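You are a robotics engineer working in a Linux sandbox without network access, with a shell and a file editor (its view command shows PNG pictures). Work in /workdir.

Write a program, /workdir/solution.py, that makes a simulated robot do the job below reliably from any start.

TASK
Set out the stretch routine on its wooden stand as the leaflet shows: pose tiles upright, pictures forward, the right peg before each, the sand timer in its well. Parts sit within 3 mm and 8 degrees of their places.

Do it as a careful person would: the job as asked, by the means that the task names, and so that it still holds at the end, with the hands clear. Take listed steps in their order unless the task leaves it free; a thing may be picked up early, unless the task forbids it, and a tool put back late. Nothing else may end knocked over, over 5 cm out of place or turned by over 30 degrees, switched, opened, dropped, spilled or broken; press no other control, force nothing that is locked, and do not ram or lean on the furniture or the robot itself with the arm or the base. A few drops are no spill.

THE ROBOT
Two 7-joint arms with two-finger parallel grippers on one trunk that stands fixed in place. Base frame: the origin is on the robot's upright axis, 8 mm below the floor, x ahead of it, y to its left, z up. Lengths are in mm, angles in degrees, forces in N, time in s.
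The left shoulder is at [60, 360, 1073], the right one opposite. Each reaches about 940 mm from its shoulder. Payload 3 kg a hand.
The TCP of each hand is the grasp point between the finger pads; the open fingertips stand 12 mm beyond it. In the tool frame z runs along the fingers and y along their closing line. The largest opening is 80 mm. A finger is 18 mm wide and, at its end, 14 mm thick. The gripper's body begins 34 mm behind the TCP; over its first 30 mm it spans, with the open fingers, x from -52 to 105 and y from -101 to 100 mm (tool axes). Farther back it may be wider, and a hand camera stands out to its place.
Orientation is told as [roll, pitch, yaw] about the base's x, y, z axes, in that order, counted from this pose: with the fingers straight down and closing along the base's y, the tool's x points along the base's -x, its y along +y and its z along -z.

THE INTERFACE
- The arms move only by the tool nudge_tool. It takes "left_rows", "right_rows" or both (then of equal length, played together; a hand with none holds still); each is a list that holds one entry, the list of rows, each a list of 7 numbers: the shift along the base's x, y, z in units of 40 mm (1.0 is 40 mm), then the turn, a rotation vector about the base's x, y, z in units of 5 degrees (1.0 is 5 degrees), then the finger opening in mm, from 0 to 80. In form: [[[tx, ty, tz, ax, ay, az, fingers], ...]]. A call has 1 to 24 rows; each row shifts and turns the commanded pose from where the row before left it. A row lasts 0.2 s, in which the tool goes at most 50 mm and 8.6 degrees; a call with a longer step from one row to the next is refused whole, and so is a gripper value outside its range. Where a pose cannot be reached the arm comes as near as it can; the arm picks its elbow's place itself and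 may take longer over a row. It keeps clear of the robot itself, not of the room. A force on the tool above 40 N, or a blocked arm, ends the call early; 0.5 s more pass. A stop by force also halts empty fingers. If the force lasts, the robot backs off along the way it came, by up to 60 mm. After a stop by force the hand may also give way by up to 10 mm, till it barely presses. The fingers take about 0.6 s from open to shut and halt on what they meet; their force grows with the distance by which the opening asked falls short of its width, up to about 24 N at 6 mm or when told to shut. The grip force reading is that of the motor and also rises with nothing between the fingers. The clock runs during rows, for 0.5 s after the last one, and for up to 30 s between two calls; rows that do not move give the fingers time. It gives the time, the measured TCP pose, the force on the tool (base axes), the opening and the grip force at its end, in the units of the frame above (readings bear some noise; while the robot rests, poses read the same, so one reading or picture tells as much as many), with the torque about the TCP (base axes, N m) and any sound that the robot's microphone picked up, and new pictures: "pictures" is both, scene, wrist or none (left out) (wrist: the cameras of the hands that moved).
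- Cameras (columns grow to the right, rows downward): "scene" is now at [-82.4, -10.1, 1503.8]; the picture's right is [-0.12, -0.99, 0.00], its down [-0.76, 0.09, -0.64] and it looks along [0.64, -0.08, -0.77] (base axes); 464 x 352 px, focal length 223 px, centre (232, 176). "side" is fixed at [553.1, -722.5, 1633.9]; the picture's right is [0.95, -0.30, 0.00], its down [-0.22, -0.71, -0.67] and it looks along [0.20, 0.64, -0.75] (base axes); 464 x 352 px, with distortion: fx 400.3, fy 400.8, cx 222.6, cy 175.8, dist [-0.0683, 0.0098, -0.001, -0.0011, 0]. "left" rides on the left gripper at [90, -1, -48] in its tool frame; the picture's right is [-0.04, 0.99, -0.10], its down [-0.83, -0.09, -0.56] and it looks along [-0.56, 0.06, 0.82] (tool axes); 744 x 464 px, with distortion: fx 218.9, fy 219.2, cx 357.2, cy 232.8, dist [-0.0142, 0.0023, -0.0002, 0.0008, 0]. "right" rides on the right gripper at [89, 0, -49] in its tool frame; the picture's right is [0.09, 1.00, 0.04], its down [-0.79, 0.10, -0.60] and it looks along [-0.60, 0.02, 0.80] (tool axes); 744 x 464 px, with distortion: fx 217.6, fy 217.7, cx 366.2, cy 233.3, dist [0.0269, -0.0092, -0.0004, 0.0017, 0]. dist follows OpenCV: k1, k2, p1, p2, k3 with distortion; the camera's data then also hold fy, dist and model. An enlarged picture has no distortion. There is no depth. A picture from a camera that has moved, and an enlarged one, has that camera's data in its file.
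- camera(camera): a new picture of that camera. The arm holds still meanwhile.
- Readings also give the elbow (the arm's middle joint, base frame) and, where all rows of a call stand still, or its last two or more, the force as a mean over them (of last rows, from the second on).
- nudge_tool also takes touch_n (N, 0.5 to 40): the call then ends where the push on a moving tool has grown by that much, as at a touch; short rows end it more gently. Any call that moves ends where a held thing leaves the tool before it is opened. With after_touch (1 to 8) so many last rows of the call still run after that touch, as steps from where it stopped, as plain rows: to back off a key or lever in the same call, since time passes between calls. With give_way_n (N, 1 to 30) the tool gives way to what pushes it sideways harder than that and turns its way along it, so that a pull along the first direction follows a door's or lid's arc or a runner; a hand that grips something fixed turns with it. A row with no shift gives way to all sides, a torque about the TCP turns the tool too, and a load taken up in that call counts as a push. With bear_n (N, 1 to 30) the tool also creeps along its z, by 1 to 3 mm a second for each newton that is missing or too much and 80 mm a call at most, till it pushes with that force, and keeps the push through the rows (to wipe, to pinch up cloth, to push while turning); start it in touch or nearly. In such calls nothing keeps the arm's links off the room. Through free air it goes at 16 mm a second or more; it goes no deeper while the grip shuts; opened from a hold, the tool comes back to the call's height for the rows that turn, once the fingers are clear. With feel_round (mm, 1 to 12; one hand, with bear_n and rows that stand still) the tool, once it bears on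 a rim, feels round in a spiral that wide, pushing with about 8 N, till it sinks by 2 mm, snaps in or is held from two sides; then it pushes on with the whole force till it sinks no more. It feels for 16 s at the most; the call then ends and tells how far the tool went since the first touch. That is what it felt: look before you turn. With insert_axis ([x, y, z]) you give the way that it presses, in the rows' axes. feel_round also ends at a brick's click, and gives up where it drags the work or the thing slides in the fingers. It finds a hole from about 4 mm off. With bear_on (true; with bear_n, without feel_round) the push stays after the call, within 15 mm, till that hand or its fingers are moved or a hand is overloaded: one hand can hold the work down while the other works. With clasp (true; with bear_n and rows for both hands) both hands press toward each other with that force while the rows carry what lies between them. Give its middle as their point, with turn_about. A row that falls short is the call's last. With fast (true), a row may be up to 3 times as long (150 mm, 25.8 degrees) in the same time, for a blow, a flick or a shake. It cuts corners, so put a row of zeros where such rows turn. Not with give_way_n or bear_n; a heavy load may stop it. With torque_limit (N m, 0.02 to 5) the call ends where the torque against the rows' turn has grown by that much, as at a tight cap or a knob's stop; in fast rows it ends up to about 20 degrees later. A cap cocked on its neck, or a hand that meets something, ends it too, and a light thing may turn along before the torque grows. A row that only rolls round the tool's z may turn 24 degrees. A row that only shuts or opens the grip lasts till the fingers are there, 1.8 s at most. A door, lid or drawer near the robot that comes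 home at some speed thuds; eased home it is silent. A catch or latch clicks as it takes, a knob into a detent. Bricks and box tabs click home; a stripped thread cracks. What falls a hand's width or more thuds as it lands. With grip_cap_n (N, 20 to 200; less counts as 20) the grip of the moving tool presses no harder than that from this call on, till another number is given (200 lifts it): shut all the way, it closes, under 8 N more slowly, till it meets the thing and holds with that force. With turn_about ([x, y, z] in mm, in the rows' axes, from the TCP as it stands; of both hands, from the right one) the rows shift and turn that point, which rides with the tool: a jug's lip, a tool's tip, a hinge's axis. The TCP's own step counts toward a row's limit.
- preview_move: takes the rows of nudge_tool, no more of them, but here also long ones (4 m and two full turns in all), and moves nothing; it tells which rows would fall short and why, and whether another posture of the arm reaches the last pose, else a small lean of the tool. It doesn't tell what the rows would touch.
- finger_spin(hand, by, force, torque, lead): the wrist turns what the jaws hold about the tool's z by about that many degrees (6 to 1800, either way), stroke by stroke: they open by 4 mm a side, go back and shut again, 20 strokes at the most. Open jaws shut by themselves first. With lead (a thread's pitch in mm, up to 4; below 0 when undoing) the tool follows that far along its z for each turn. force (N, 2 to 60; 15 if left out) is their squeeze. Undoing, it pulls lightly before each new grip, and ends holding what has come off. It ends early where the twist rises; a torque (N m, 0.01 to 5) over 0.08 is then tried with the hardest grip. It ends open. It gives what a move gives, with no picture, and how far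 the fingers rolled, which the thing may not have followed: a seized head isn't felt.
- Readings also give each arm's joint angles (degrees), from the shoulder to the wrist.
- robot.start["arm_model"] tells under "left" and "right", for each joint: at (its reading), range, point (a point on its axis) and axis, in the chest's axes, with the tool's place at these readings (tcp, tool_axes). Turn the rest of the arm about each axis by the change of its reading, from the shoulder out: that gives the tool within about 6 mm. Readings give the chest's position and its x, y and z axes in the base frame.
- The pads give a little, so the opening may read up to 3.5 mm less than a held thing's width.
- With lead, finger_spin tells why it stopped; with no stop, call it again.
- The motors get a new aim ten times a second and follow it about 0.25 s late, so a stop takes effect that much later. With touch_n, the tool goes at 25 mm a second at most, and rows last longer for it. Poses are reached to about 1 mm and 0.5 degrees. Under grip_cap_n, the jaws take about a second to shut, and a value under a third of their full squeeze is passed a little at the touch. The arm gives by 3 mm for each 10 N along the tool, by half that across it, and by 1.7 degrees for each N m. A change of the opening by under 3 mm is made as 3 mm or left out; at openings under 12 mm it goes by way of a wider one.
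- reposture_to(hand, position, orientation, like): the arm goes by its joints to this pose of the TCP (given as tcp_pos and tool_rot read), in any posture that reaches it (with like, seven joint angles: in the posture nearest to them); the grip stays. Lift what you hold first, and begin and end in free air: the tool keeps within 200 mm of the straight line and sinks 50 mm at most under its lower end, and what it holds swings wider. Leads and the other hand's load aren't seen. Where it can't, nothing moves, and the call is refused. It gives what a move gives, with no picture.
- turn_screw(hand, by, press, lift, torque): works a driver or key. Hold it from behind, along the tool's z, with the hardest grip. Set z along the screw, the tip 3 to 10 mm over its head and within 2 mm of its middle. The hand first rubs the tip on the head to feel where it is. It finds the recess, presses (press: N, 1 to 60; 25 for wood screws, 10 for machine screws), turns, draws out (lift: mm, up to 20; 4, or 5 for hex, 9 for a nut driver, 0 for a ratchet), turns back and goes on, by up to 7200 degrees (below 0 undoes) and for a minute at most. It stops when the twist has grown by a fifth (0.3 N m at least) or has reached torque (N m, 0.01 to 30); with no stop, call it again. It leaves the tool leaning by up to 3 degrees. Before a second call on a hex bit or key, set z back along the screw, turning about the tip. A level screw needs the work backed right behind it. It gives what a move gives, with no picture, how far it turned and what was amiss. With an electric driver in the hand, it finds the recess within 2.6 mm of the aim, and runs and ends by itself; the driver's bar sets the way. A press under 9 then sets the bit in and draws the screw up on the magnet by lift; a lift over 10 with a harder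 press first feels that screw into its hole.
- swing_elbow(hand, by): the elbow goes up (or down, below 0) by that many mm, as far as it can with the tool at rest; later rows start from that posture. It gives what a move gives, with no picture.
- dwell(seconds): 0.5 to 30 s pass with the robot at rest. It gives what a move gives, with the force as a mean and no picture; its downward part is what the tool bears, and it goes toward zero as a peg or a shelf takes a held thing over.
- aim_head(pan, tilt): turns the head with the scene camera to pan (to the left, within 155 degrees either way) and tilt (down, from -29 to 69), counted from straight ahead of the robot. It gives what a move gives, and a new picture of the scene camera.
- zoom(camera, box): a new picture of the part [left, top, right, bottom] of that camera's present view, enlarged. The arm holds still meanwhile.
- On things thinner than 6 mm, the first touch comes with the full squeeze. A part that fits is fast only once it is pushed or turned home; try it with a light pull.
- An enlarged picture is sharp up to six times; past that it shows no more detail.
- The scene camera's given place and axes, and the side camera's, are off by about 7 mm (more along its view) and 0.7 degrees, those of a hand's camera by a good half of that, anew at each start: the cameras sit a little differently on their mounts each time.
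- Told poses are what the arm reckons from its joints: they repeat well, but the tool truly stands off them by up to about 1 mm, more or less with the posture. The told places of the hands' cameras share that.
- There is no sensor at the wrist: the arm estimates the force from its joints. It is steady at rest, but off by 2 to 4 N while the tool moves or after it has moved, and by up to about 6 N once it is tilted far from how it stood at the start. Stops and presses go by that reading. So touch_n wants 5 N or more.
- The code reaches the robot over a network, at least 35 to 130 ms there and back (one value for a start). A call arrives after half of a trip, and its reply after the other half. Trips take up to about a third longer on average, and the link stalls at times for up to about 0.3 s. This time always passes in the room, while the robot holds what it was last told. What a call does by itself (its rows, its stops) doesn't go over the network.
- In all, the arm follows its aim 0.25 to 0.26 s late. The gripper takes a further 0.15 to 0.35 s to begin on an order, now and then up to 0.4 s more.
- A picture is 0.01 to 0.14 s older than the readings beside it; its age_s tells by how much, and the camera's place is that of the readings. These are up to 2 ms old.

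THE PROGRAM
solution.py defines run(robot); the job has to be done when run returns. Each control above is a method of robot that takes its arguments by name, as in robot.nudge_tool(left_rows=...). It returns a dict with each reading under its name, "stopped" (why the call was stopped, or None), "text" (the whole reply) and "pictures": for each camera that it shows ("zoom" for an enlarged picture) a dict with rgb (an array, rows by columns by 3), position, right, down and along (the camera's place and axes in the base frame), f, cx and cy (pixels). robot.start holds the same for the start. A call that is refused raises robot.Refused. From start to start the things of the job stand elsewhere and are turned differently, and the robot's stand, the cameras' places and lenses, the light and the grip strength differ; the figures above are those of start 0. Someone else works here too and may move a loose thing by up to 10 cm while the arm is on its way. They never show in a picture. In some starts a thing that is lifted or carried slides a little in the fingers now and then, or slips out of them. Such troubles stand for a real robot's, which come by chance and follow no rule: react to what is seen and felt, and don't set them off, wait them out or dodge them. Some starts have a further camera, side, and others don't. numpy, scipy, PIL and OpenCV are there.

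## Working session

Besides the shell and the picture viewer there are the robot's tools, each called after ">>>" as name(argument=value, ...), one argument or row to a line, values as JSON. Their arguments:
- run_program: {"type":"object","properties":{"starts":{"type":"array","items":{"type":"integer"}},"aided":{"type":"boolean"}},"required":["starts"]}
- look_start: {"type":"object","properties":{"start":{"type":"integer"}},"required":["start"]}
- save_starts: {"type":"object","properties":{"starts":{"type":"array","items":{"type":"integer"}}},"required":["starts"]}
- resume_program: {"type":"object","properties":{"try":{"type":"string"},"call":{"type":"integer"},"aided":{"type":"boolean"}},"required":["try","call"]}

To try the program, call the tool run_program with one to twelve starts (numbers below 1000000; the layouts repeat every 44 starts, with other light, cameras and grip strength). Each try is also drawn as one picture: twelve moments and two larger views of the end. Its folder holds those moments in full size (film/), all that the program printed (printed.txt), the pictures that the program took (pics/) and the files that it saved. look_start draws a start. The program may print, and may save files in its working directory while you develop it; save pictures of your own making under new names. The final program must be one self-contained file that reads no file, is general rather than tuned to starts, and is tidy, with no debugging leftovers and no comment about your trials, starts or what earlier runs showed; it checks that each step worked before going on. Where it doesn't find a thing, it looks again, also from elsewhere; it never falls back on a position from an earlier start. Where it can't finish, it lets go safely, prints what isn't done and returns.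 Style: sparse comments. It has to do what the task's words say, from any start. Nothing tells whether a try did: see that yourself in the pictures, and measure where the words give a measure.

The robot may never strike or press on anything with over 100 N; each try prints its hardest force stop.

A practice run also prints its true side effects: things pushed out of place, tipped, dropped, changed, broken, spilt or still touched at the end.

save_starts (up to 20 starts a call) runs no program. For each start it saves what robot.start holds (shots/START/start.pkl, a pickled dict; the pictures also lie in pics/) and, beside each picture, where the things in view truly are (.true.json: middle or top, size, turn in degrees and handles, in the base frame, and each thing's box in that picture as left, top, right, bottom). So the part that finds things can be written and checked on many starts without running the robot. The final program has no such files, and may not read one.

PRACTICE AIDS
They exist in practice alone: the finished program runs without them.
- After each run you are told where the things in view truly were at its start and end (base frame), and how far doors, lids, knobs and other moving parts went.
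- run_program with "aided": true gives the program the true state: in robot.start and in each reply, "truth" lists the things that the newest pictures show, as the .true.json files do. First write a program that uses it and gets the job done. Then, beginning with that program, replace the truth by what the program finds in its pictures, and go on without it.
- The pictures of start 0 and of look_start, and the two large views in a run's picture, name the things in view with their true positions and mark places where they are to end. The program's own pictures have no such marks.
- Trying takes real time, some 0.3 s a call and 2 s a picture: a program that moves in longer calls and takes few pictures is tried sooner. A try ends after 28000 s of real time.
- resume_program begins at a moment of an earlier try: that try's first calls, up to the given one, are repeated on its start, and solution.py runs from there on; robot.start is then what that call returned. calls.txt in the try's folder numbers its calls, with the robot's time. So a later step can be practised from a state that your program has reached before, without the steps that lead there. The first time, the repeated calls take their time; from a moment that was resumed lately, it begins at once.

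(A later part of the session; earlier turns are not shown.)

```bash
cd /workdir && ls && wc -l src/*.py && cat src/a_base.py src/b_parts.py
```

```text
ba.py
ba2.py
build.py
calls.py
data.py
dev.py
ed.py
geo.py
mont.py
notes.py
pics
probe_lib.py
runs
rv.py
shots
solution.py
src
start0
summ.py
tmp
tr.py
truth.py
  100 src/a_base.py
  130 src/b_parts.py
  184 src/c_view.py
   85 src/d_leaflet.py
  179 src/d_see.py
   39 src/dev_tail.py
  126 src/e_scene.py
  159 src/f_arm.py
  224 src/g_plan.py
  442 src/h_job.py
 1668 total
"""Sets out the stretch routine: pose tiles, breath pegs and sand timer on their stand.

Poses are 4 x 4 matrices in the base frame (mm, degrees). The frames of the stand and the mat
have x away from the robot, y to its left and z = 0 on the mat. A part's frame has its origin
in the middle of its foot and z along it; a tile's picture faces its -x.
"""
import itertools
from contextlib import suppress
from dataclasses import dataclass, replace

import cv2
import numpy as np
from scipy.optimize import least_squares, linear_sum_assignment
from scipy.spatial import ConvexHull
from scipy.spatial.transform import Rotation

UP = np.array([0.0, 0.0, 1.0])
RANDOM = np.random.default_rng(0)


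class Trouble(Exception):
    """A step did not work out."""


# ---------------------------------------------------------------- geometry

def pose(position=(0, 0, 0), turn=(0, 0, 0)):
    """One pose or many, from positions and rotation vectors."""
    position, turn = np.broadcast_arrays(np.asarray(position, float), np.asarray(turn, float))
    out = np.zeros(position.shape[:-1] + (4, 4))
    matrices = Rotation.from_rotvec(np.radians(turn).reshape(-1, 3)).as_matrix()
    out[..., :3, :3] = matrices.reshape(position.shape[:-1] + (3, 3))
    out[..., :3, 3] = position
    out[..., 3, 3] = 1
    return out


def level(x, y, z, yaw=0):
    x, y, z, yaw = np.broadcast_arrays(x, y, z, yaw)
    return pose(np.stack([x, y, z], -1), yaw[..., None] * UP)


def inverse(frame):
    return np.linalg.inv(frame)


def apply(frame, points):
    points = np.asarray(points, frame.dtype)
    shift = frame[:, None, :3, 3] if frame.ndim == 3 else frame[:3, 3]
    return points @ np.swapaxes(frame[..., :3, :3], -1, -2) + shift


def shifted(frame, by):
    out = frame.copy()
    out[..., :3, 3] += by
    return out


def turn_of(frame):
    return Rotation.from_matrix(frame[..., :3, :3]).as_rotvec(degrees=True)


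def yaw_of(frame):
    return np.degrees(np.arctan2(frame[..., 1, 0], frame[..., 0, 0]))


def norm(vectors):
    return np.sqrt(np.einsum('...i,...i', vectors, vectors))


def unit(vectors):
    return vectors / np.maximum(norm(vectors), 1e-9)[..., None]


def angle(a, b):
    return np.degrees(np.arccos(np.clip(np.sum(unit(a) * unit(b), -1), -1, 1)))


def grid(*axes):
    return np.stack(np.meshgrid(*axes, indexing='ij'), -1).reshape(-1, len(axes)).astype(float)


def box(x, y, z, frame=np.eye(4)):
    """A box from its spans in a frame, as its middle's pose and its half sizes."""
    spans = np.array([x, y, z], float)
    return frame @ pose(spans.mean(1)), np.ptp(spans, axis=1) / 2


def placed(boxes, frame):
    return [(frame @ middle, half) for middle, half in boxes]


# ---------------------------------------------------------------- the kit's dimensions

COLUMNS = (145, 71, -3, -77)
SLOTS = np.array([(x, y, z) for x, z in ((102, 52), (38, 24)) for y in COLUMNS], float)
HOLES = SLOTS - (32, 0, 0)
WELL = np.array([22.0, -152.0, 24.0])
DIGITS = HOLES + [(-0.1, 18.9, 0), (0.2, 18.7, 0), (0.2, 18.3, 0), (0.05, 18.15, 0),
                  (0.5, 18.9, 0), (0.0, 19.25, 0), (1.8, 18.6, 0), (0.25, 18.5, 0)]


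# ---------------------------------------------------------------- parts and hands as solids

# Ranges of hue, saturation and value, in pictures scaled so that the grey mat is (1, 1, 1).
COLOURS = {
    'pink': ((-38, -9), (0.42, 1), (0.7, 4)), 'orange': ((14, 30), (0.6, 1), (0.7, 4)),
    'yellow': ((37, 54), (0.66, 1), (0.7, 4)), 'green': ((88, 140), (0.33, 1), (0.4, 4)),
    'teal': ((153, 195), (0.35, 1), (0.4, 4)), 'blue': ((207, 240), (0.35, 1), (0.4, 4)),
    'purple': ((254, 312), (0.3, 1), (0.4, 4)), 'grey': ((-180, 180), (0, 0.2), (0.45, 1.15)),
    'red': ((-9, 12), (0.55, 1), (0.6, 4)), 'white': ((-180, 180), (0, 0.15), (1.25, 4)),
    'black': ((-180, 180), (0, 0.35), (0, 0.62)), 'steel': ((-180, 180), (0, 0.4), (0, 4)),
    'sand': ((-40, 8), (0.22, 0.7), (0.5, 4)), 'wood': ((20, 55), (0.17, 0.45), (1.05, 4))}
SIDE_SHADE = np.float32((0.24, 0.3, 0.37))
TILE_COLOURS, PEG_COLOURS = list(COLOURS)[:8], list(COLOURS)[8:11]


def lathe(*profile):
    turns = np.radians(np.arange(0, 360, 20))
    return np.array([(r * np.cos(t), r * np.sin(t), z) for r, z in profile for t in turns])


def edge_points(corners, spacing, least):
    """Points on a convex solid's edges, each with its two faces' normals and the solid's middle."""
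    hull = ConvexHull(corners)
    normals = hull.equations[:, :3]
    for face, neighbours in enumerate(hull.neighbors):
        for other in neighbours:
            if other > face and normals[face] @ normals[other] < 0.999:
                start, end = corners[np.intersect1d(hull.simplices[face], hull.simplices[other])]
                count = max(least, round(norm(end - start) / spacing))
                for share in (np.arange(count) + 0.5) / count:
                    yield start + share * (end - start), normals[face], normals[other], corners.mean(0)


class Kind:
    """A shape, as convex solids from the foot up, with the ways that it can rest on a top."""

    def __init__(self, name, solids, spacing, spins=1, lying=(), steady=()):
        self.name, self.rests, self.steady = name, [pose(), *lying], steady
        self.spins = level(0, 0, 0, np.arange(spins) * 360 / spins)
        self.corners = np.concatenate(solids)
        self.boxes = [box(*zip(solid.min(0), solid.max(0))) for solid in solids]
        self.heart, self.half = self.boxes[-1][0][:3, 3], self.boxes[-1][1]
        edges = [list(edge_points(solid, spacing, 1 if spins > 1 else 4)) for solid in solids]
        self.edges = np.concatenate(edges).astype(np.float32).transpose(1, 0, 2)
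        self.lower = np.arange(self.edges.shape[1])[::-1] >= len(edges[-1])


TILE = Kind('tile', [grid((-4, 4), (-26, 26), (0, 72))], spacing=5,
            lying=[pose((-36, 0, 4), (0, 90, 0)), pose((36, 0, 4), (0, -90, 0)),
                   pose((0, 36, 26), (90, 0, 0)), pose((0, -36, 26), (-90, 0, 0)),
                   pose((0, 0, 72), (180, 0, 0))], steady=range(6))
PEG = Kind('peg', [lathe((3, 0), (4, 1), (4, 14)), lathe((7, 14), (7, 32), (5, 34))],
           spacing=2.5, spins=24, lying=[pose((-24, 0, 7), (0, 90, 0)), pose((0, 0, 34), (180, 0, 0))],
           steady=[1])
TIMER = Kind('sand timer', [lathe((13, 0), (13, 20)), lathe((13, 60), (13, 78), (11, 80))],
             spacing=4, spins=24, lying=[pose((-40, 0, 13), (0, 90, 0))], steady=[0, 1])
SAND = grid((-2, 2), (-2, 2), (24, 27, 30))
STAND = Kind('stand', [grid((-10, 54), (-185, 185), (0, 24)), grid((54, 118), (-185, 185), (0, 52))],
             spacing=20)
RACK = Kind('rack', [grid((-110, 110), (-35, 35), (0, 12))], spacing=8)
STRIP = Kind('strip', [grid((-13, 13), (-164.5, 164.5), (0, 17.5))], spacing=6)
MAT = Kind('mat', [grid((-320, 400), (-700, 700), (-60, -4)), grid((-135, 135), (-300, 300), (-40, 0))],
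           spacing=100)
# Beside and behind the mat stand other things, which the hands keep away from.
OTHER_THINGS = [box((-10, 400), (315, 700), (0, 73)), box((20, 400), (-700, -310), (0, 62)),
                box((235, 500), (-700, 700), (0, 400))]


@dataclass(eq=False)
class Part:
    kind: Kind
    colour: str
    pose: np.ndarray = None
    figure: np.ndarray = None

    def __str__(self):
        return f'{self.colour} {self.kind.name}'

    @property
    def boxes(self):
        return [] if self.pose is None else placed(self.kind.boxes, self.pose)


def finger_boxes(opening):
    boxes = []
    for turn in (0, 180):
        pad = level(0, 0, 0, turn) @ pose((0, opening / 2, 0))
        boxes += [box((-9, 9), (0, 14), (-7, 12), pad),
                  box((-10, 10), (-7, 7), (-38, 0), pad @ pose((0, 8, 0), (24, 0, 0)))]
    return boxes


PALM_BOXES = [box((-21, 21), (-104, 104), (-56, -34)), box((-31, 31), (-104, 104), (-100, -56)),
              box((-53, -21), (-22, 22), (-76, -36)), box((-55, 55), (-55, 55), (-230, -100))]
CAMERA_BOXES = [box((76, 116), (-17, 17), (-78, -36)), box((21, 76), (-12, 12), (-90, -52))]


def hand_boxes(opening):
    return finger_boxes(opening) + PALM_BOXES + CAMERA_BOXES


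def gaps(frames, boxes, obstacles, within):
    """For boxes riding on each of the frames, the gaps to obstacles that are less than within.

    Gives the index of each gap's frame, and the gap by the separating axis test.
    """
    fixed = np.float32([middle for middle, _ in obstacles]).reshape(-1, 4, 4)
    fixed_half = np.float32([half for _, half in obstacles]).reshape(-1, 3)
    fixed_extent = np.einsum('oij,oj->oi', abs(fixed[:, :3, :3]), fixed_half)
    indices, widths = [], []
    for middle, half in boxes:
        moving, half = (frames @ middle).astype(np.float32), half.astype(np.float32)
        apart = fixed[:, :3, 3] - moving[:, None, :3, 3]
        extent = abs(moving[:, :3, :3]) @ half + within
        index, other = np.nonzero((abs(apart) < extent[:, None] + fixed_extent).all(-1))
        a, b = (frame[:, :3, :3].transpose(0, 2, 1) for frame in (moving[index], fixed[other]))
        crossed = np.cross(a[:, :, None], b[:, None]).reshape(-1, 9, 3)
        axes = np.concatenate([a, b, unit(crossed + np.float32(1e-5))], 1)
        spans = np.concatenate([a * half[:, None], b * fixed_half[other, :, None]], 1)
        width = (abs(axes @ apart[index, other, :, None])[..., 0]
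                 - abs(axes @ spans.transpose(0, 2, 1)).sum(-1)).max(-1)
        indices.append(index[width < within])
        widths.append(width[width < within])
    return np.concatenate(indices), np.concatenate(widths)


def touching(boxes, obstacles, within):
    return bool(boxes) and len(gaps(pose()[None], boxes, obstacles, within)[0]) > 0
```

```bash
cd /workdir && cat src/c_view.py src/d_see.py
```

```text
# ---------------------------------------------------------------- pictures

class View:
    """A picture, freed of distortion."""

    def __init__(self, picture, camera):
        axes = np.array([picture['right'], picture['down'], picture['along']]).T
        self.told = pose(picture['position'], turn_of(axes))
        self.camera = camera
        self.focal = np.array([picture['f'], picture.get('fy', picture['f'])], np.float32)
        self.centre = np.array([picture['cx'], picture['cy']], np.float32) - 0.5
        self.rgb = np.asarray(picture['rgb'], np.float32)
        self.size = np.array(self.rgb.shape[1::-1])
        self.border = np.array([2, 2])
        if picture.get('dist') is not None:
            lens = np.eye(3)
            lens[[0, 1], [0, 1]], lens[:2, 2] = self.focal, self.centre
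            maps = cv2.initUndistortRectifyMap(lens, np.array(picture['dist'], float), None, lens,
                                               tuple(self.size.tolist()), cv2.CV_32FC1)
            self.rgb = cv2.remap(self.rgb, *maps, cv2.INTER_CUBIC,
                                 borderMode=cv2.BORDER_REPLICATE).clip(0, 255)
            source = np.stack(maps, -1)
            blank = np.argwhere(((source < 0) | (source > self.size - 1)).any(-1))[:, ::-1] / self.size
            self.border = 2 + self.size * np.minimum(blank, 1 - blank).min(1).max(initial=0)
        self.hand = []

    @property
    def pose(self):
        return self.told @ self.camera.mount

    def project(self, points):
        local = apply(inverse(self.pose).astype(points.dtype), points)
        return local[..., :2] / np.maximum(local[..., 2:], 1) * self.focal + self.centre

    def shows(self, pixels):
        return ((pixels > self.border) & (pixels < self.size - 1 - self.border)).all(-1)

    def mm_per_pixel(self, point):
        return (point - self.pose[:3, 3]) @ self.pose[:3, 2] / self.focal[0]

    def colours(self, pixels):
        return sample(self.rgb, pixels) / self.camera.grey

    def sees(self, points, blockers):
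        """Which of the points lie in the picture with neither the hand nor a blocker before them."""
        eye = self.pose[:3, 3].astype(np.float32)
        rays = (points - eye).astype(np.float32)
        ranges = norm(rays)
        rays /= ranges[:, None]
        seen = self.shows(self.project(points))
        for middle, half in self.hand + blockers:
            toward = (middle[:3, 3] - eye).astype(np.float32)
            grazing = toward @ toward - half @ half
            near = np.nonzero(seen & (rays @ toward > (grazing ** 0.5 if grazing > 0 else -1e9)))[0]
            if len(near):
                slowness = 1 / (middle[:3, :3].T @ rays[near].T + 1e-9)
                at = (toward @ middle[:3, :3])[:, None] * slowness
                spread = half[:, None] * abs(slowness)
                enter, leave = (at - spread).max(0), (at + spread).min(0)
                seen[near] = (enter > leave) | (leave < 0) | (enter > ranges[near] - 2)
        return seen


class Camera:
    """A camera with the correction of its told pose and the colour that the grey mat has in it."""

    def __init__(self, robot, name):
        self.robot, self.name = robot, name
        self.mount = np.eye(4)
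        self.grey = np.ones(3, np.float32)

    def look(self):
        return View(self.robot.camera(camera=self.name)['pictures'][self.name], self)

    def zoom(self, view, points):
        """An enlarged picture of the points; view is what the camera shows at present."""
        pixels = view.project(points).clip(0, view.size)
        half = max(np.ptp(pixels, axis=0) / view.size).clip(1 / 6, 1) * view.size / 2
        middle = ((pixels.min(0) + pixels.max(0)) / 2).clip(half, view.size - half)
        frame = np.r_[middle - half, middle + half].round().astype(int).tolist()
        enlarged = View(self.robot.zoom(camera=self.name, box=frame)['pictures']['zoom'], self)
        enlarged.hand = view.hand
        return enlarged


def sample(image, pixels):
    """Interpolated values of an image at any array of pixels."""
    flat = pixels.reshape(-1, 2).astype(np.float32)
    padded = np.pad(flat, ((0, 1024 - len(flat) % 1024), (0, 0))).reshape(-1, 1024, 2)
    values = cv2.remap(image, padded, None, cv2.INTER_LINEAR, borderMode=cv2.BORDER_REPLICATE)
    values = values.reshape((-1,) + image.shape[2:])[:len(flat)]
    return values.reshape(pixels.shape[:-1] + image.shape[2:])


def closed(image, size):
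    return cv2.morphologyEx(image, cv2.MORPH_CLOSE, np.ones((int(size) | 1,) * 2, np.uint8))


def find_stand(view, middle, spread):
    """The stand's pose from its eight dark slots, searched round (x, y, z, yaw), or None."""
    warm = view.rgb[..., 0] - 0.4 * view.rgb[..., 2]
    warm = cv2.GaussianBlur(np.log(warm.clip(0) + 12), (0, 0), 0.7)
    inner = np.array([(0, -18, 0), (0, -6, 0), (0, 6, 0), (0, 18, 0)])
    outer = np.array([(0, -36, 0), (-11, -6, 0), (11, 6, 0), (0, 34, 0)])
    points = (SLOTS[:, None] + np.stack([inner, outer])[:, None]).reshape(-1, 3)

    def rate(guesses):
        pixels = view.project(apply(level(*guesses.T).astype(np.float32), points))
        values = sample(warm, pixels).reshape(len(guesses), 2, 8, 4)
        contrast = (values[:, 1] - values[:, 0]).clip(-0.3, 0.6) / 0.6
        return (contrast.mean(2) + contrast.min(2)).mean(1) / 2

    step = np.array([6, 12, 25, 3.0])
    counts = np.ceil(np.array(spread) / step)
    guesses = grid(*[np.arange(-n, n + 1) for n in counts]) * step + middle
    for scale in (0.5, 0.25, 0.12, 0):
        scores = np.concatenate([rate(guesses[i:i + 8000]) for i in range(0, len(guesses), 8000)])
        best = guesses[np.argsort(-scores)[:60]]
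        guesses = best.repeat(50, 0) + RANDOM.normal(size=(3000, 4)) * step * scale
        guesses = guesses.clip(np.subtract(middle, spread), np.add(middle, spread))
    return level(*np.median(best, axis=0)) if scores.max() > 0.45 else None


def find_digits(view, stand, blockers, within=8):
    """The pixels of the middles of the digits printed on the stand, by the digits' index."""
    found, step = {}, 0.25
    side = np.arange(-within - 12, within + 12, step)
    patch = grid(side, side, [0]).reshape(len(side), len(side), 3)
    plane = patch + UP
    surroundings = apply(stand, (DIGITS[:, None] + grid((-7, 0, 7), (-5, 0, 5), [0])).reshape(-1, 3))
    for index in np.nonzero(view.sees(surroundings, blockers).reshape(8, -1).all(1))[0]:
        digit = DIGITS[index]
        pixels = view.project(apply(stand, patch + digit))
        grey = sample(view.rgb, pixels)[..., :2].mean(-1)
        dark = grey < 0.72 * closed(cv2.GaussianBlur(grey, (0, 0), 2), 7 / step)
        count, labels, stats, middles = cv2.connectedComponentsWithStats(dark.astype(np.uint8))
        for label in range(1, count):
            width, height = stats[label, 2:4] * step
            if not (7.5 < width < 12.5 and 12 < height < 16.5
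                    and norm(middles[label] * step + side[0]) < within):
                continue
            away = cv2.distanceTransform((labels != label).astype(np.uint8), cv2.DIST_L2, 3) * step
            ink, ring = away < 1.5, (away >= 1.5) & (away < 3)
            wood = plane @ np.linalg.lstsq(plane[ring], grey[ring], rcond=None)[0]
            shade = 1 - grey / np.maximum(wood, 1)
            if abs(shade[ring]).max() < 0.25 and view.shows(pixels[ring]).all():
                middle = np.average(patch[ink], 0, (shade[ink] - 0.05).clip(0))
                found[index] = view.project(apply(stand, middle + digit))
    return found


def digit_errors(view, digits, stand):
    points = apply(stand, DIGITS[list(digits)])
    errors = view.project(points) - np.array(list(digits.values()))
    return errors * view.mm_per_pixel(points)[:, None]


def fit_stand(view, digits, stand, trust):
    """The stand's pose by one view's digits; trust is how far (x, y, z, yaw) may be off."""
    def errors(change):
        return np.r_[digit_errors(view, digits, stand @ level(*change)).ravel() / 0.15,
                     change / trust]
    return stand @ level(*least_squares(errors, np.zeros(4), loss='soft_l1', f_scale=2).x)


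def calibrate(sightings, mounts, stand):
    """Corrects the cameras' mounts, in place, so that all views agree; gives the stand's pose."""
    sightings = [(view, digits) for view, digits in sightings if len(digits) >= 2]

    def errors(values):
        changes = values[4:].reshape(-1, 6)
        for mount, change in zip(mounts, changes):
            mount[:] = pose(change[:3], change[3:])
        out = [values[:4] / 100, (changes / (4, 4, 4, 0.4, 0.4, 0.4)).ravel()]
        for view, digits in sightings:
            off = digit_errors(view, digits, stand @ level(*values[:4]))
            # The arm's own error shifts all digits of a view alike, so their mean counts less.
            out += [(off - off.mean(0)).ravel() / 0.15, off.mean(0) / 0.3]
        return np.concatenate(out)
    values = least_squares(errors, np.zeros(4 + 6 * len(mounts)), loss='soft_l1', f_scale=2).x
    errors(values)
    return stand @ level(*values[:4])



# ---------------------------------------------------------------- seeing the parts

ON_A_TOP, ANYHOW = (3, 3, 0.01, 0.01, 0.01, 5), (3, 3, 2, 8, 8, 8)


def likeness(samples, colour):
    """How well each sample fits a named colour, from 0 to 1."""
    low, high = np.array(COLOURS[colour], np.float32).T
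    hsv = cv2.cvtColor(np.pad(samples.reshape(1, -1, 3), ((0, 0), (1, 0), (0, 0))),
                       cv2.COLOR_RGB2HSV)[0, 1:]
    hsv[:, 0] = (hsv[:, 0] - low[0] + 180) % 360 + low[0] - 180 if low[0] > -180 else 0
    off = (hsv - hsv.clip(low, high)) / np.float32((6, 0.08, 0.17))
    return np.exp(-norm(off) ** 2 / 2).reshape(samples.shape[:-1])


class Outline:
    """The points that a view shows of a part's outline and of its top's rim, for many poses."""

    def __init__(self, part, poses, view, blockers, crease=0.55):
        kind, poses = part.kind, poses.astype(np.float32)
        points, first, second, middles = kind.edges
        eyes = np.einsum('nji,nj->ni', poses[:, :3, :3],
                         view.pose[:3, 3].astype(np.float32) - poses[:, :3, 3])
        # A face ranks 0 if it is turned away, and else the higher the more it looks up.
        # A tile's face mirrors its surroundings at a grazing angle, so that counts as turned away.
        grazing = norm(eyes - kind.heart)[:, None] * (0.17 if kind is TILE else 0)
        ranks = np.array([(eyes @ normals.T > np.sum(normals * points, -1) + grazing)
                          * (2 + poses[:, 2, :3] @ normals.T) for normals in (first, second)])
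        index, edge = np.nonzero(abs(ranks[0] - ranks[1]) > crease)
        sight = eyes[index] - points[edge]
        # The upper solid hides those points of the lower one whose line of sight meets its base.
        rise = (kind.heart[2] - kind.half[2] - points[edge, 2]) / np.maximum(sight[:, 2], 1e-3)
        covered = norm(points[edge, :2] + sight[:, :2] * rise[:, None]) < kind.half[0] + 0.3
        at = np.einsum('nij,nj->ni', poses[index, :3, :3], points[edge]) + poses[index, :3, 3]
        seen = view.sees(at, blockers) & ~(covered & kind.lower[edge])
        self.index, self.points, edge = index[seen], at[seen], edge[seen]
        ranks, turns = ranks[:, self.index, edge], poses[self.index, :3, :3]
        shown, other = np.where((ranks[0] > ranks[1])[:, None], (first[edge], second[edge]),
                                (second[edge], first[edge]))
        outward = unit(np.cross(np.cross(shown, other), sight[seen]))
        self.outward = np.einsum('nij,nj->ni', turns, outward)
        self.pixels = view.project(self.points)
        self.per_mm = view.project(self.points + self.outward) - self.pixels
        inward = np.einsum('nij,nj->ni', turns, (middles - points)[edge])
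        self.inner = view.project(self.points + 0.5 * inward)
        self.colour, self.steel = part.colour, kind.lower[edge] & (kind is PEG)
        upward = (ranks.max(0) - 2).clip(0)
        self.weight = (0.4 + 0.8 * upward) * np.where(kind.lower[edge], 0.5, 1)
        self.light = 1 - (1 - upward[:, None]) * SIDE_SHADE

    def likeness(self, samples):
        samples = samples / self.light.reshape((-1,) + (1,) * (samples.ndim - 2) + (3,))
        fit = likeness(samples, self.colour)
        fit[self.steel] = likeness(samples[self.steel], 'steel')
        return fit


def evidence(part, poses, views, blockers, slack=1.5):
    """For each pose, how much of the outline shows as an edge of the part's colour, of how much."""
    hits, counts = np.zeros((2, len(poses)))
    for view in views:
        outline = Outline(part, poses, view, blockers)
        step = outline.per_mm * np.maximum(slack, 1.5 / norm(outline.per_mm))[:, None]
        inside, outside = view.colours(outline.pixels - step), view.colours(outline.pixels + step)
        ratio = np.log((inside + 0.1) / (outside + 0.1))
        contrast = norm(ratio - 0.7 * ratio.mean(1, keepdims=True)) ** 2
        fit = outline.likeness(inside) * (0.5 + 0.5 * outline.likeness(view.colours(outline.inner)))
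        fit *= contrast / (contrast + 0.005)
        hits += np.bincount(outline.index, outline.weight * fit, len(poses))
        counts += np.bincount(outline.index, outline.weight, len(poses))
    return hits, counts


def rating(part, poses, views, blockers, slack=1.5):
    hits, counts = evidence(part, poses, views, blockers, slack)
    return hits / (counts + 10)


def edge_evidence(part, poses, view, blockers):
    """Like evidence, but for edges of any colour, as the hand's shadow changes the colours."""
    outline = Outline(part, poses, view, blockers, crease=0.2)
    blur = max(0.3 / view.mm_per_pixel(apply(poses[0], part.kind.heart)), 0.8)
    smooth = np.log(cv2.GaussianBlur(view.rgb, (0, 0), blur) + 10)
    step = blur * unit(outline.per_mm)

    def change(at, by):
        return norm(sample(smooth, outline.pixels + at + by) - sample(smooth, outline.pixels + at - by)) ** 2
    beside = np.minimum(change(3 * step, step), change(-3 * step, step))
    fit = change(0, step)
    fit /= fit + 6 * change(0, step[:, ::-1] * (1, -1)) + 2 * beside + 0.003
    return np.bincount(outline.index, fit, len(poses)), np.bincount(outline.index, minlength=len(poses))


def refine(part, start, views, blockers, trust, axes=np.eye(4), reach=3):
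    """Fits the outline to the pictures' edges. Trust is how far the part may have shifted along
    and turned about each of the axes."""
    pivot = pose(apply(start, part.kind.heart), turn_of(axes))
    change, current = np.zeros(6), start
    for span in np.geomspace(reach, 0.7, 6):
        normal, pull = np.diag(1 / np.square(trust)), -change / np.square(trust)
        for view in views:
            outline = Outline(part, current[None], view, blockers)
            pixel = 1 / norm(outline.per_mm)[:, None]
            shares = np.linspace(-1, 1, 31)
            offsets = shares * np.maximum(1.5 * span, 2.5 * pixel)
            width = np.maximum(0.8 * pixel, span / 8)
            deep, inside, outside, far = (
                view.colours(outline.pixels[:, None]
                             + outline.per_mm[:, None] * (offsets + by * width)[..., None])
                for by in (-2.5, -1, 1, 2.5))
            edge = norm(inside - outside) / (0.2 + norm(inside).mean(1, keepdims=True))
            sides = (0.1 + outline.likeness(deep)) * (1 - 0.6 * outline.likeness(far))
            best = np.argmax(edge * sides * (1 - 0.8 * shares ** 2), 1)[:, None]
            peak = (edge + 1e-4) ** 2 * np.exp(
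                -((offsets - np.take_along_axis(offsets, best, 1)) / (2.5 * width)) ** 2)
            off = np.sum(peak * offsets, 1) / np.sum(peak, 1)
            strength = np.take_along_axis(edge * sides, best, 1)[:, 0] ** 2
            noise = 0.3 + 0.5 * pixel[:, 0] + span / 4
            weight = strength / (strength + 0.03 ** 2) / (noise ** 2 + 3 * off ** 2)
            outward = outline.outward @ pivot[:3, :3]
            lever = apply(inverse(pivot), outline.points)
            slopes = np.c_[outward, np.radians(np.cross(lever, outward))]
            normal += slopes.T * weight @ slopes
            pull += slopes.T @ (weight * off)
        change += np.linalg.solve(normal, pull)
        current = pivot @ pose(change[:3], change[3:]) @ inverse(pivot) @ start
    return current


def certainty(part, poses, views, blockers):
    """How surely the part is at each of the poses, by both its colour and its edges."""
    hits, counts = np.sum([edge_evidence(part, poses, view, blockers) for view in views], axis=0)
    return np.sqrt(rating(part, poses, views, blockers) * hits / (counts + 10))


def closeness(part, poses, view, blockers):
    """How well a picture from close by fits each of the poses; its edges count most."""
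    hits, counts = edge_evidence(part, poses, view, blockers)
    return hits / (counts + 5) + 0.3 * rating(part, poses, [view], blockers, slack=1)


def leaders(points, scores, crowd, count):
    """The indices of the best points, with no more than a crowd of them close together."""
    chosen = []
    for index in np.argsort(-scores):
        if np.sum(norm(points[chosen] - points[index]) < 15) < crowd:
            chosen.append(index)
        if len(chosen) == count:
            break
    return np.array(chosen)


def search(part, spots, rest, tumbled, views, blockers):
    """The likeliest pose of a part that rests in a given way on one of the spots."""
    heart = apply(rest, part.kind.heart)
    hearts = spots + UP * (heart[2] + tumbled * RANDOM.uniform(0, 25, (len(spots), 1)))
    fits, counts = np.zeros((2, len(spots)))
    for view in views:
        seen = view.sees(hearts, blockers)
        reach = part.kind.half[1] * 0.7 / view.mm_per_pixel(hearts[seen])[:, None, None]
        pixels = view.project(hearts[seen])[:, None] + reach * grid((-0.5, 0.5), (-0.5, 0.5))
        fits[seen] += likeness(view.colours(pixels), part.colour).mean(1)
        counts += seen
    chance = (fits / (counts + 0.5)) ** 6 + 1e-12
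    hearts = hearts[RANDOM.choice(len(hearts), 5000, p=chance / chance.sum())]
    turns = pose(turn=tumbled * RANDOM.normal(0, 25, (len(hearts), 3)))
    turns = level(0, 0, 0, RANDOM.uniform(0, 360, len(hearts))) @ turns
    for spread in (3, 2, 1.2, 0.7, 0.4, 0):
        poses = pose(hearts) @ turns @ shifted(rest, -heart)
        scores = (rating(part, poses, views, blockers, slack=spread) if spread > 1.5
                  else certainty(part, poses, views, blockers))
        best = leaders(hearts, scores, 8, 40)
        parents = best.repeat(20)
        noise = spread * RANDOM.normal(size=(2, len(parents), 3))
        hearts = hearts[parents] + noise[0] * (1, 1, tumbled)
        turns = pose(turn=noise[1] * (tumbled, tumbled, 1) * 4) @ turns[parents]
    return poses[best[0]]
```

```bash
cd /workdir && cat src/d_leaflet.py src/e_scene.py src/f_arm.py
```

```text
# ---------------------------------------------------------------- the leaflet

# Places on the leaflet are counted in columns and rows of its pictures.
CELLS = grid(range(2), range(4))[:, None, ::-1]
PEG_ICON = grid(np.linspace(-0.05, 0.05, 5), np.linspace(0.38, 0.46, 5))
TILE_FACE = grid([-4], np.arange(-23, 24, 2), np.arange(18, 69, 2))
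CELL_FACE = (TILE_FACE[:, 1:] - (0, 44)) / (-64, -96.5)


def colour_patches(view, middle):
    """The middles of the patches that have a tile's colour and the size of a leaflet's picture."""
    samples = cv2.GaussianBlur(view.rgb, (0, 0), 1) / view.camera.grey / (1 - SIDE_SHADE / 3)
    fits = np.array([likeness(samples, colour) for colour in TILE_COLOURS])
    scale = view.mm_per_pixel(middle)
    for index, fit in enumerate(fits):
        mask = closed(((fits.argmax(0) == index) & (fit > 0.4)).astype(np.uint8), 14 / scale)
        mask = 1 - closed(1 - mask, 9 / scale)
        for contour in cv2.findContours(mask, cv2.RETR_LIST, cv2.CHAIN_APPROX_SIMPLE)[0]:
            centre, sides, _ = cv2.minAreaRect(contour)
            if (35 < min(sides) * scale and max(sides) * scale < 110
                    and cv2.contourArea(contour) > 0.5 * np.prod(sides)):
                yield centre


def whiteness(samples):
    """How much whiter each sample of a face is than that face's own colour, from 0 to 1."""
    ground = np.percentile(samples, 35, axis=0)
    return ((samples.min(-1) - ground.min()) / (0.5 * ground.max() + 0.05)).clip(0, 1)


def read_leaflet(view, middle):
    """The tile's colour, its figure and the peg's colour for each of the places, or None."""
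    centres = np.float32(sorted(colour_patches(view, middle)))
    best, routine = 0.4, None
    for four, columns in itertools.product(itertools.combinations(centres, 4),
                                           itertools.combinations(range(4), 2)):
        corners = [corner for pair in (four[:2], four[2:])
                   for corner in sorted(pair, key=lambda centre: centre[1])]
        warp = cv2.getPerspectiveTransform(np.float32(grid(columns, (0, 1))), np.array(corners))
        misses = norm(cv2.perspectiveTransform(CELLS, warp) - centres).min(1)
        if np.sum(misses * view.mm_per_pixel(middle) < 8) < 6:
            continue
        faces, icons = (view.colours(cv2.perspectiveTransform(CELLS + spots, warp))
                        / (1 - SIDE_SHADE / 3) for spots in (CELL_FACE, PEG_ICON))
        tile_fits = np.array([likeness(faces, colour).mean(1) for colour in TILE_COLOURS]).T
        peg_fits = np.array([likeness(icons, colour).mean(1) for colour in PEG_COLOURS]).T
        places, tiles = linear_sum_assignment(-tile_fits)
        score = tile_fits[places, tiles].mean() * peg_fits.max(1).mean()
        if score > best:
            best, routine = score, [(TILE_COLOURS[tile], whiteness(face), PEG_COLOURS[peg])
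                                    for tile, face, peg in zip(tiles, faces, peg_fits.argmax(1))]
    return routine


def right_way_round(part, guess, views, blockers):
    """Of the poses that give the same outline, the one that the picture or the sand agrees with."""
    if part.kind is PEG:
        return guess
    middle = pose(part.kind.corners.mean(0))
    turns = pose(turn=[(0, 0, 0), (180, 0, 0), (0, 0, 180), (0, 180, 0)])
    poses = guess @ middle @ turns @ inverse(middle)
    scores = 0.02 * poses[:, 2, 2] + (0.08, 0, 0, 0)
    for index, frame in enumerate(poses):
        points = apply(frame, TILE_FACE if part.kind is TILE else SAND)
        votes, weights = 0, 0
        for view in views:
            seen = view.sees(points, blockers)
            if part.kind is TIMER:
                seen &= view.sees(points, placed(TIMER.boxes, frame))
                weight = seen.mean()
                vote = np.sum(likeness(view.colours(view.project(points[seen])), 'sand') - 0.3)
                vote /= max(seen.sum(), 1)
            else:
                frontal = unit(frame[:3, 3] - view.pose[:3, 3]) @ frame[:3, 0]
                if frontal < 0.15 or seen.mean() < 0.2:
                    continue
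                spread = np.cov(part.figure[seen], whiteness(view.colours(view.project(points[seen]))))
                weight = frontal * seen.mean() * spread[0, 0] / part.figure.var()
                vote = spread[0, 1] / np.sqrt((spread[0, 0] + 0.005) * (spread[1, 1] + 0.005)) - 0.3
            votes, weights = votes + weight * vote, weights + weight
        scores[index] += votes / (weights + 0.15)
    note('round', str(part), scores)
    return poses[scores.argmax()]


# ---------------------------------------------------------------- what is where

@dataclass(frozen=True)
class Seat:
    """A place for a part on a fixture: in a socket of some depth, or resting on its top."""
    kind: Kind
    fixture: Part
    rim: tuple
    depth: float = 0
    yaw: float = 0
    rest: int = 0

    @property
    def pose(self):
        return (self.fixture.pose @ level(*self.rim, self.yaw) @ pose(-self.depth * UP)
                @ self.kind.rests[self.rest])

    def misfit(self, frame):
        """How many mm and degrees a part at this pose is off the seat."""
        off = inverse(self.pose) @ frame
        middle = self.kind.corners.mean(0)
        turn = norm(turn_of(off)) if self.kind is TILE else angle(off[:3, 2], UP)
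        return np.array([norm(apply(off, middle) - middle), turn])


class Scene:
    def __init__(self, stand):
        self.mat, self.stand = Part(MAT, 'grey', stand), Part(STAND, 'wood', stand)
        self.racks = [Part(RACK, 'wood', stand @ pose((0, y, 0))) for y in (252, -252)]
        self.strip = Part(STRIP, 'wood', stand @ pose((-105, 0, 0)))
        self.fixtures = [self.mat, self.stand, *self.racks, self.strip]
        self.parts = []
        self.sockets = {
            TILE: [Seat(TILE, self.stand, tuple(rim), 16) for rim in SLOTS]
            + [Seat(TILE, rack, (x, 0, 12), 9) for rack in self.racks for x in (-93, -31, 31, 93)],
            PEG: [Seat(PEG, self.stand, tuple(rim), 14) for rim in HOLES]
            + [Seat(PEG, self.strip, (0, y, 18), 14) for y in range(-147, 148, 42)],
            TIMER: [Seat(TIMER, self.stand, tuple(WELL), 16)]}

    def others(self, without=None):
        return [solid for part in self.parts if part is not without for solid in part.boxes]

    def solids(self, without=None):
        return self.others(without) + [solid for part in self.fixtures if part is not without
                                       for solid in part.boxes]

    def furniture(self):
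        return placed(OTHER_THINGS, self.mat.pose) + [solid for part in self.fixtures
                                                      for solid in part.boxes]

    def is_free(self, seat, part):
        return not touching(placed(part.kind.boxes, seat.pose), self.others(part), within=5)

    def socket_of(self, part):
        return next((seat for seat in self.sockets[part.kind]
                     if part.pose is not None and seat.misfit(part.pose)[0] < 8), None)

    def stopovers(self, part, choice=2):
        """The seats where a part can be put down to grip it anew: none, the sockets, or all."""
        kind, seats = part.kind, []
        if choice > 0:
            seats += [replace(seat, yaw=yaw) for seat in self.sockets[kind]
                      for yaw in ((0, 180) if kind is TILE else (0,))]
        if choice > 1:
            tops = [(self.mat, (-51, y, 0)) for y in (-120, -40, 40, 120)]
            tops += [(rack, (x, 0, 12)) for rack in self.racks for x in (-62, 0)]
            tops += [(self.stand, (86, -150, 52))]
            seats += [Seat(kind, fixture, rim, 0, yaw, rest) for fixture, rim in tops
                      for rest in kind.steady for yaw in range(0, 360, 45 if rest in (1, 2) else 90)]
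        return [seat for seat in seats if self.is_free(seat, part)]

    def spots(self):
        """Points all over the tops of the fixtures and of the table round them."""
        spots = apply(self.mat.pose, grid(np.arange(-230, 260, 3), np.arange(-420, 420, 3), [-9]))
        for fixture in self.fixtures:
            for middle, half in fixture.boxes:
                over = (abs(apply(inverse(middle), spots)) < half)[:, :2].all(1)
                spots[over, 2] = spots[over, 2].clip(middle[2, 3] + half[2])
        return spots

    def move(self, fixture, new):
        """Notes a fixture's new pose; the parts in its sockets go along."""
        for part in self.parts:
            if (seat := self.socket_of(part)) and seat.fixture is fixture:
                part.pose = new @ inverse(fixture.pose) @ part.pose
        fixture.pose = new

    def consider(self, part, guesses, views, least):
        """Takes the part to be at the best of the guesses, if the views bear that out.

        It stays level unless they clearly show that it leans or stands proud.
        """
        part.pose = None
        poses = np.array([refine(part, guess, views, self.solids(), trust)
                          for trust in (ON_A_TOP, ANYHOW) for guess in guesses])
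        scores = certainty(part, poses, views, self.solids())
        scores[len(guesses):] -= 0.06
        scores[gaps(poses, part.kind.boxes, self.others(), within=-4)[0]] = 0
        note('try', str(part), scores)
        if scores.max() > least:
            part.pose = right_way_round(part, poses[scores.argmax()], views, self.solids())

    def find(self, views, least):
        """Finds all parts anew: where they were or in a socket, else anywhere."""
        guesses, near = [], pose(grid((0, -2, 2), (0, -2, 2), [0]))
        for part in self.parts:
            if part.pose is not None:
                self.consider(part, [part.pose], views, 0.4 if self.socket_of(part) else least)
        for part in self.missing():
            seats = self.sockets[part.kind]
            poses = np.concatenate([seat.pose @ near for seat in seats])
            ratings = rating(part, poses, views, self.solids()).reshape(len(seats), -1)
            guesses += [(scores.max(), part, seat, seat.pose @ near[scores.argmax()])
                        for seat, scores in zip(seats, ratings)]
        for score, part, seat, guess in 2 * sorted(guesses, key=lambda guess: -guess[0]):
            if score > 0.35 and part.pose is None and self.is_free(seat, part):
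                self.consider(part, [guess], views, least - 0.03)
        for tumbled in (False, True):
            for part in self.missing():
                self.consider(part, [search(part, self.spots(), rest, tumbled, views, self.solids())
                                     for rest in part.kind.rests[:4]], views, least)

    def missing(self):
        return [part for part in self.parts if part.pose is None]


# ---------------------------------------------------------------- the arms

TOOL_DOWN = np.diag([-1.0, 1.0, -1.0, 1.0])
UPPER_ARM, FOREARM, WRIST_OFFSET, TOOL_LENGTH = 326.5, 392.5, 88, 207
REST_JOINTS = [10, -38, -26, 146, -18, 70, -96]


def swing_of(tools):
    """The rotation vector that leans the fingers from straight down to where they point."""
    along = tools[..., :3, 2]
    return unit(np.cross(-UP, along)) * angle(-UP, along)[..., None]


def across(vectors, axes):
    return unit(vectors - axes * np.sum(vectors * axes, -1, keepdims=True))


class Arm:
    def __init__(self, robot, name):
        self.robot, self.name, self.camera = robot, name, Camera(robot, name)
        self.side = 1 if name == 'left' else -1
        self.shoulder = np.add(robot.start['chest position'],
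                               robot.start['arm_model'][name]['point'][0])
        self.rest = level(400, 500 * self.side, 1100, -90 * self.side) @ TOOL_DOWN
        self.read(robot.start)
        self.aim, self.opening = self.pose, 80.0
        self.part = self.held = self.apparent = self.taken = None

    def read(self, reply):
        turn = Rotation.from_euler('xyz', reply[self.name + '_tool_rot'], degrees=True)
        self.pose = pose(reply[self.name + '_tcp_pos'], turn.as_rotvec(degrees=True)) @ TOOL_DOWN
        self.width = reply[self.name + '_width']
        self.joints = np.array(reply[self.name + '_joint angles'])
        self.force = np.array(reply[self.name + '_force'])  # dev

    def twist_of(self, tools):
        """The turn about the fingers, counted the way that this wrist can wind."""
        yaw = yaw_of(pose(turn=-swing_of(tools)) @ tools @ TOOL_DOWN)
        return self.side * ((self.side * yaw + 255) % 360 - 255)

    def to_wrist(self, tools):
        along = tools[..., :3, 2]
        flange = tools[..., :3, 3] - TOOL_LENGTH * along - self.shoulder
        return flange - WRIST_OFFSET * across(flange, along)

    def spare_reach(self, tools):
        return UPPER_ARM + FOREARM - norm(self.to_wrist(tools))

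    def within_reach(self, tool, spare):
        while self.spare_reach(tool) < spare:
            tool = shifted(tool, across(self.shoulder - tool[:3, 3], UP))
        return tool

    def strain(self, tools):
        """How awkward each of the poses is with the elbow up; infinite where it is out of reach."""
        spare = np.minimum(self.spare_reach(tools), self.spare_reach(shifted(tools, 50 * UP)))
        span, way = norm(self.to_wrist(tools))[:, None], unit(self.to_wrist(tools))
        dip = np.arccos(((FOREARM ** 2 + span ** 2 - UPPER_ARM ** 2) / (2 * FOREARM * span)).clip(-1, 1))
        forearm = way * np.cos(dip) - across(UP, way) * np.sin(dip)
        local = np.einsum('ni,nij->nj', forearm, tools[:, :3, :3])
        roll = angle(across(tools[:, :3, 2], forearm), across(-UP, forearm))
        bend = angle(local, UP)
        wound = (self.side * np.degrees(np.arctan2(local[:, 1], -local[:, 0])) + 135) % 360 - 180
        possible = ((spare > 4) & (abs(wound) < 150) & (tools[:, 2, 2] < -0.1)
                    & (abs(self.side * self.twist_of(tools) + 75) < 165))
        strain = ((1 - spare / 25).clip(0) ** 2 + (1 - bend / 20).clip(0)
                  + (roll / 100 - 1).clip(0) * 2 + (abs(wound) / 135 - 1).clip(0) * 5
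                  + 0.05 * (1 - tools[:, 0, 0]))
        return np.where(possible, strain, np.inf)

    def between(self, start, end, step=40):
        """Poses a row apart that lead from start to end, slower at both ends."""
        first, last = (np.r_[tool[:3, 3], swing_of(tool), self.twist_of(tool)]
                       for tool in (start, end))
        change = last - first
        rows = max(norm(change[:3]) / step, (norm(change[3:6]) + abs(change[6])) / 8, 1)
        shares = np.cumsum([0.4] + [1] * int(np.ceil(rows - 0.8)) + [0.4])
        values = first + change * (shares / shares[-1])[:, None]
        return list(pose(values[:, :3], values[:, 3:6]) @ level(0, 0, 0, values[:, 6]) @ TOOL_DOWN)

    def path(self, stops, step=40):
        tools = []
        for start, end in zip((self.aim, *stops), stops):
            if abs(end - start).max() > 1e-3:
                tools += self.between(start, end, step) + [end]
        return tools or [self.aim]

    def rows(self, tools):
        rows = [[*((b[:3, 3] - a[:3, 3]) / 40).tolist(), *(turn_of(b @ inverse(a)) / 5).tolist(),
                 float(self.opening)] for a, b in zip([self.aim] + tools, tools)]
        return {self.name + '_rows': [rows]}

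    def reaches(self, *stops):
        tools = []
        for start, end in zip((self.aim, *stops), stops):
            way = self.between(start, end)
            tools += way[::-int(np.ceil(len(way) / (24 // len(stops))))][::-1]
        return 'fall short' not in self.robot.preview_move(**self.rows(tools))['text']

    def play(self, tools, **options):
        """Goes through the poses, one a row; tells why it stopped early, or None."""
        for first in range(0, len(tools), 24):
            batch = tools[first:first + 24]
            reply = self.robot.nudge_tool(**self.rows(batch), **options)
            self.read(reply)
            self.aim = batch[-1]
            stopped = reply['stopped'] or ('out of reach' if self.miss() > 8 else None)
            if stopped:
                self.aim = self.pose
                break
        if self.part and self.width < self.opening + 3:
            lost, self.part = self.part, None
            raise Trouble(f'the {lost} has slipped out of the fingers')
        return stopped

    def miss(self):
        off = inverse(self.aim) @ self.pose
        return max(norm(off[:3, 3]), 1.5 * norm(turn_of(off)))

    def go(self, *stops, step=40):
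        """Goes through free air by way of the stops."""
        for _ in range(2):
            if stopped := self.play(self.path(stops, step)):
                raise Trouble(f'the {self.name} arm did not get there: {stopped}')
            if self.miss() < 1:
                # Each arrival scatters a little, so the reckoned aim follows the readings slowly.
                off = inverse(self.aim) @ self.pose
                self.aim = self.aim @ pose(0.3 * off[:3, 3], 0.3 * turn_of(off))
                return
            self.aim, stops = self.pose, stops[-1:]

    def feel(self, target, force):
        """Goes slowly to the target or till it pushes with the force; tells how far is left."""
        way = unit(target[:3, 3] - self.aim[:3, 3])
        self.play(self.path([target], step=4), touch_n=force)
        return (target[:3, 3] - self.pose[:3, 3]) @ way

    def set_fingers(self, opening):
        """Opens or shuts the fingers, and stops pressing down."""
        self.opening = float(np.clip(opening, 0, 80))
        self.play([shifted(self.aim, max(self.pose[2, 3] - self.aim[2, 3], 0) * UP)] * 2)

    def rests(self):
        return norm(self.aim[:3, 3] - self.rest[:3, 3]) < 5

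    def unwind(self):
        """From free air, brings the joints back to their usual posture at rest."""
        if not self.rests() or abs(self.joints - REST_JOINTS).max() > 50:
            with suppress(self.robot.Refused):
                self.read(self.robot.reposture_to(hand=self.name, position=self.rest[:3, 3].tolist(),
                                                  orientation=[0, 0, -90 * self.side], like=REST_JOINTS))
                self.aim = self.pose

    def look(self):
        view = self.camera.look()
        view.hand = placed(finger_boxes(self.width + 4) + PALM_BOXES[:2], self.pose)
        return view
```

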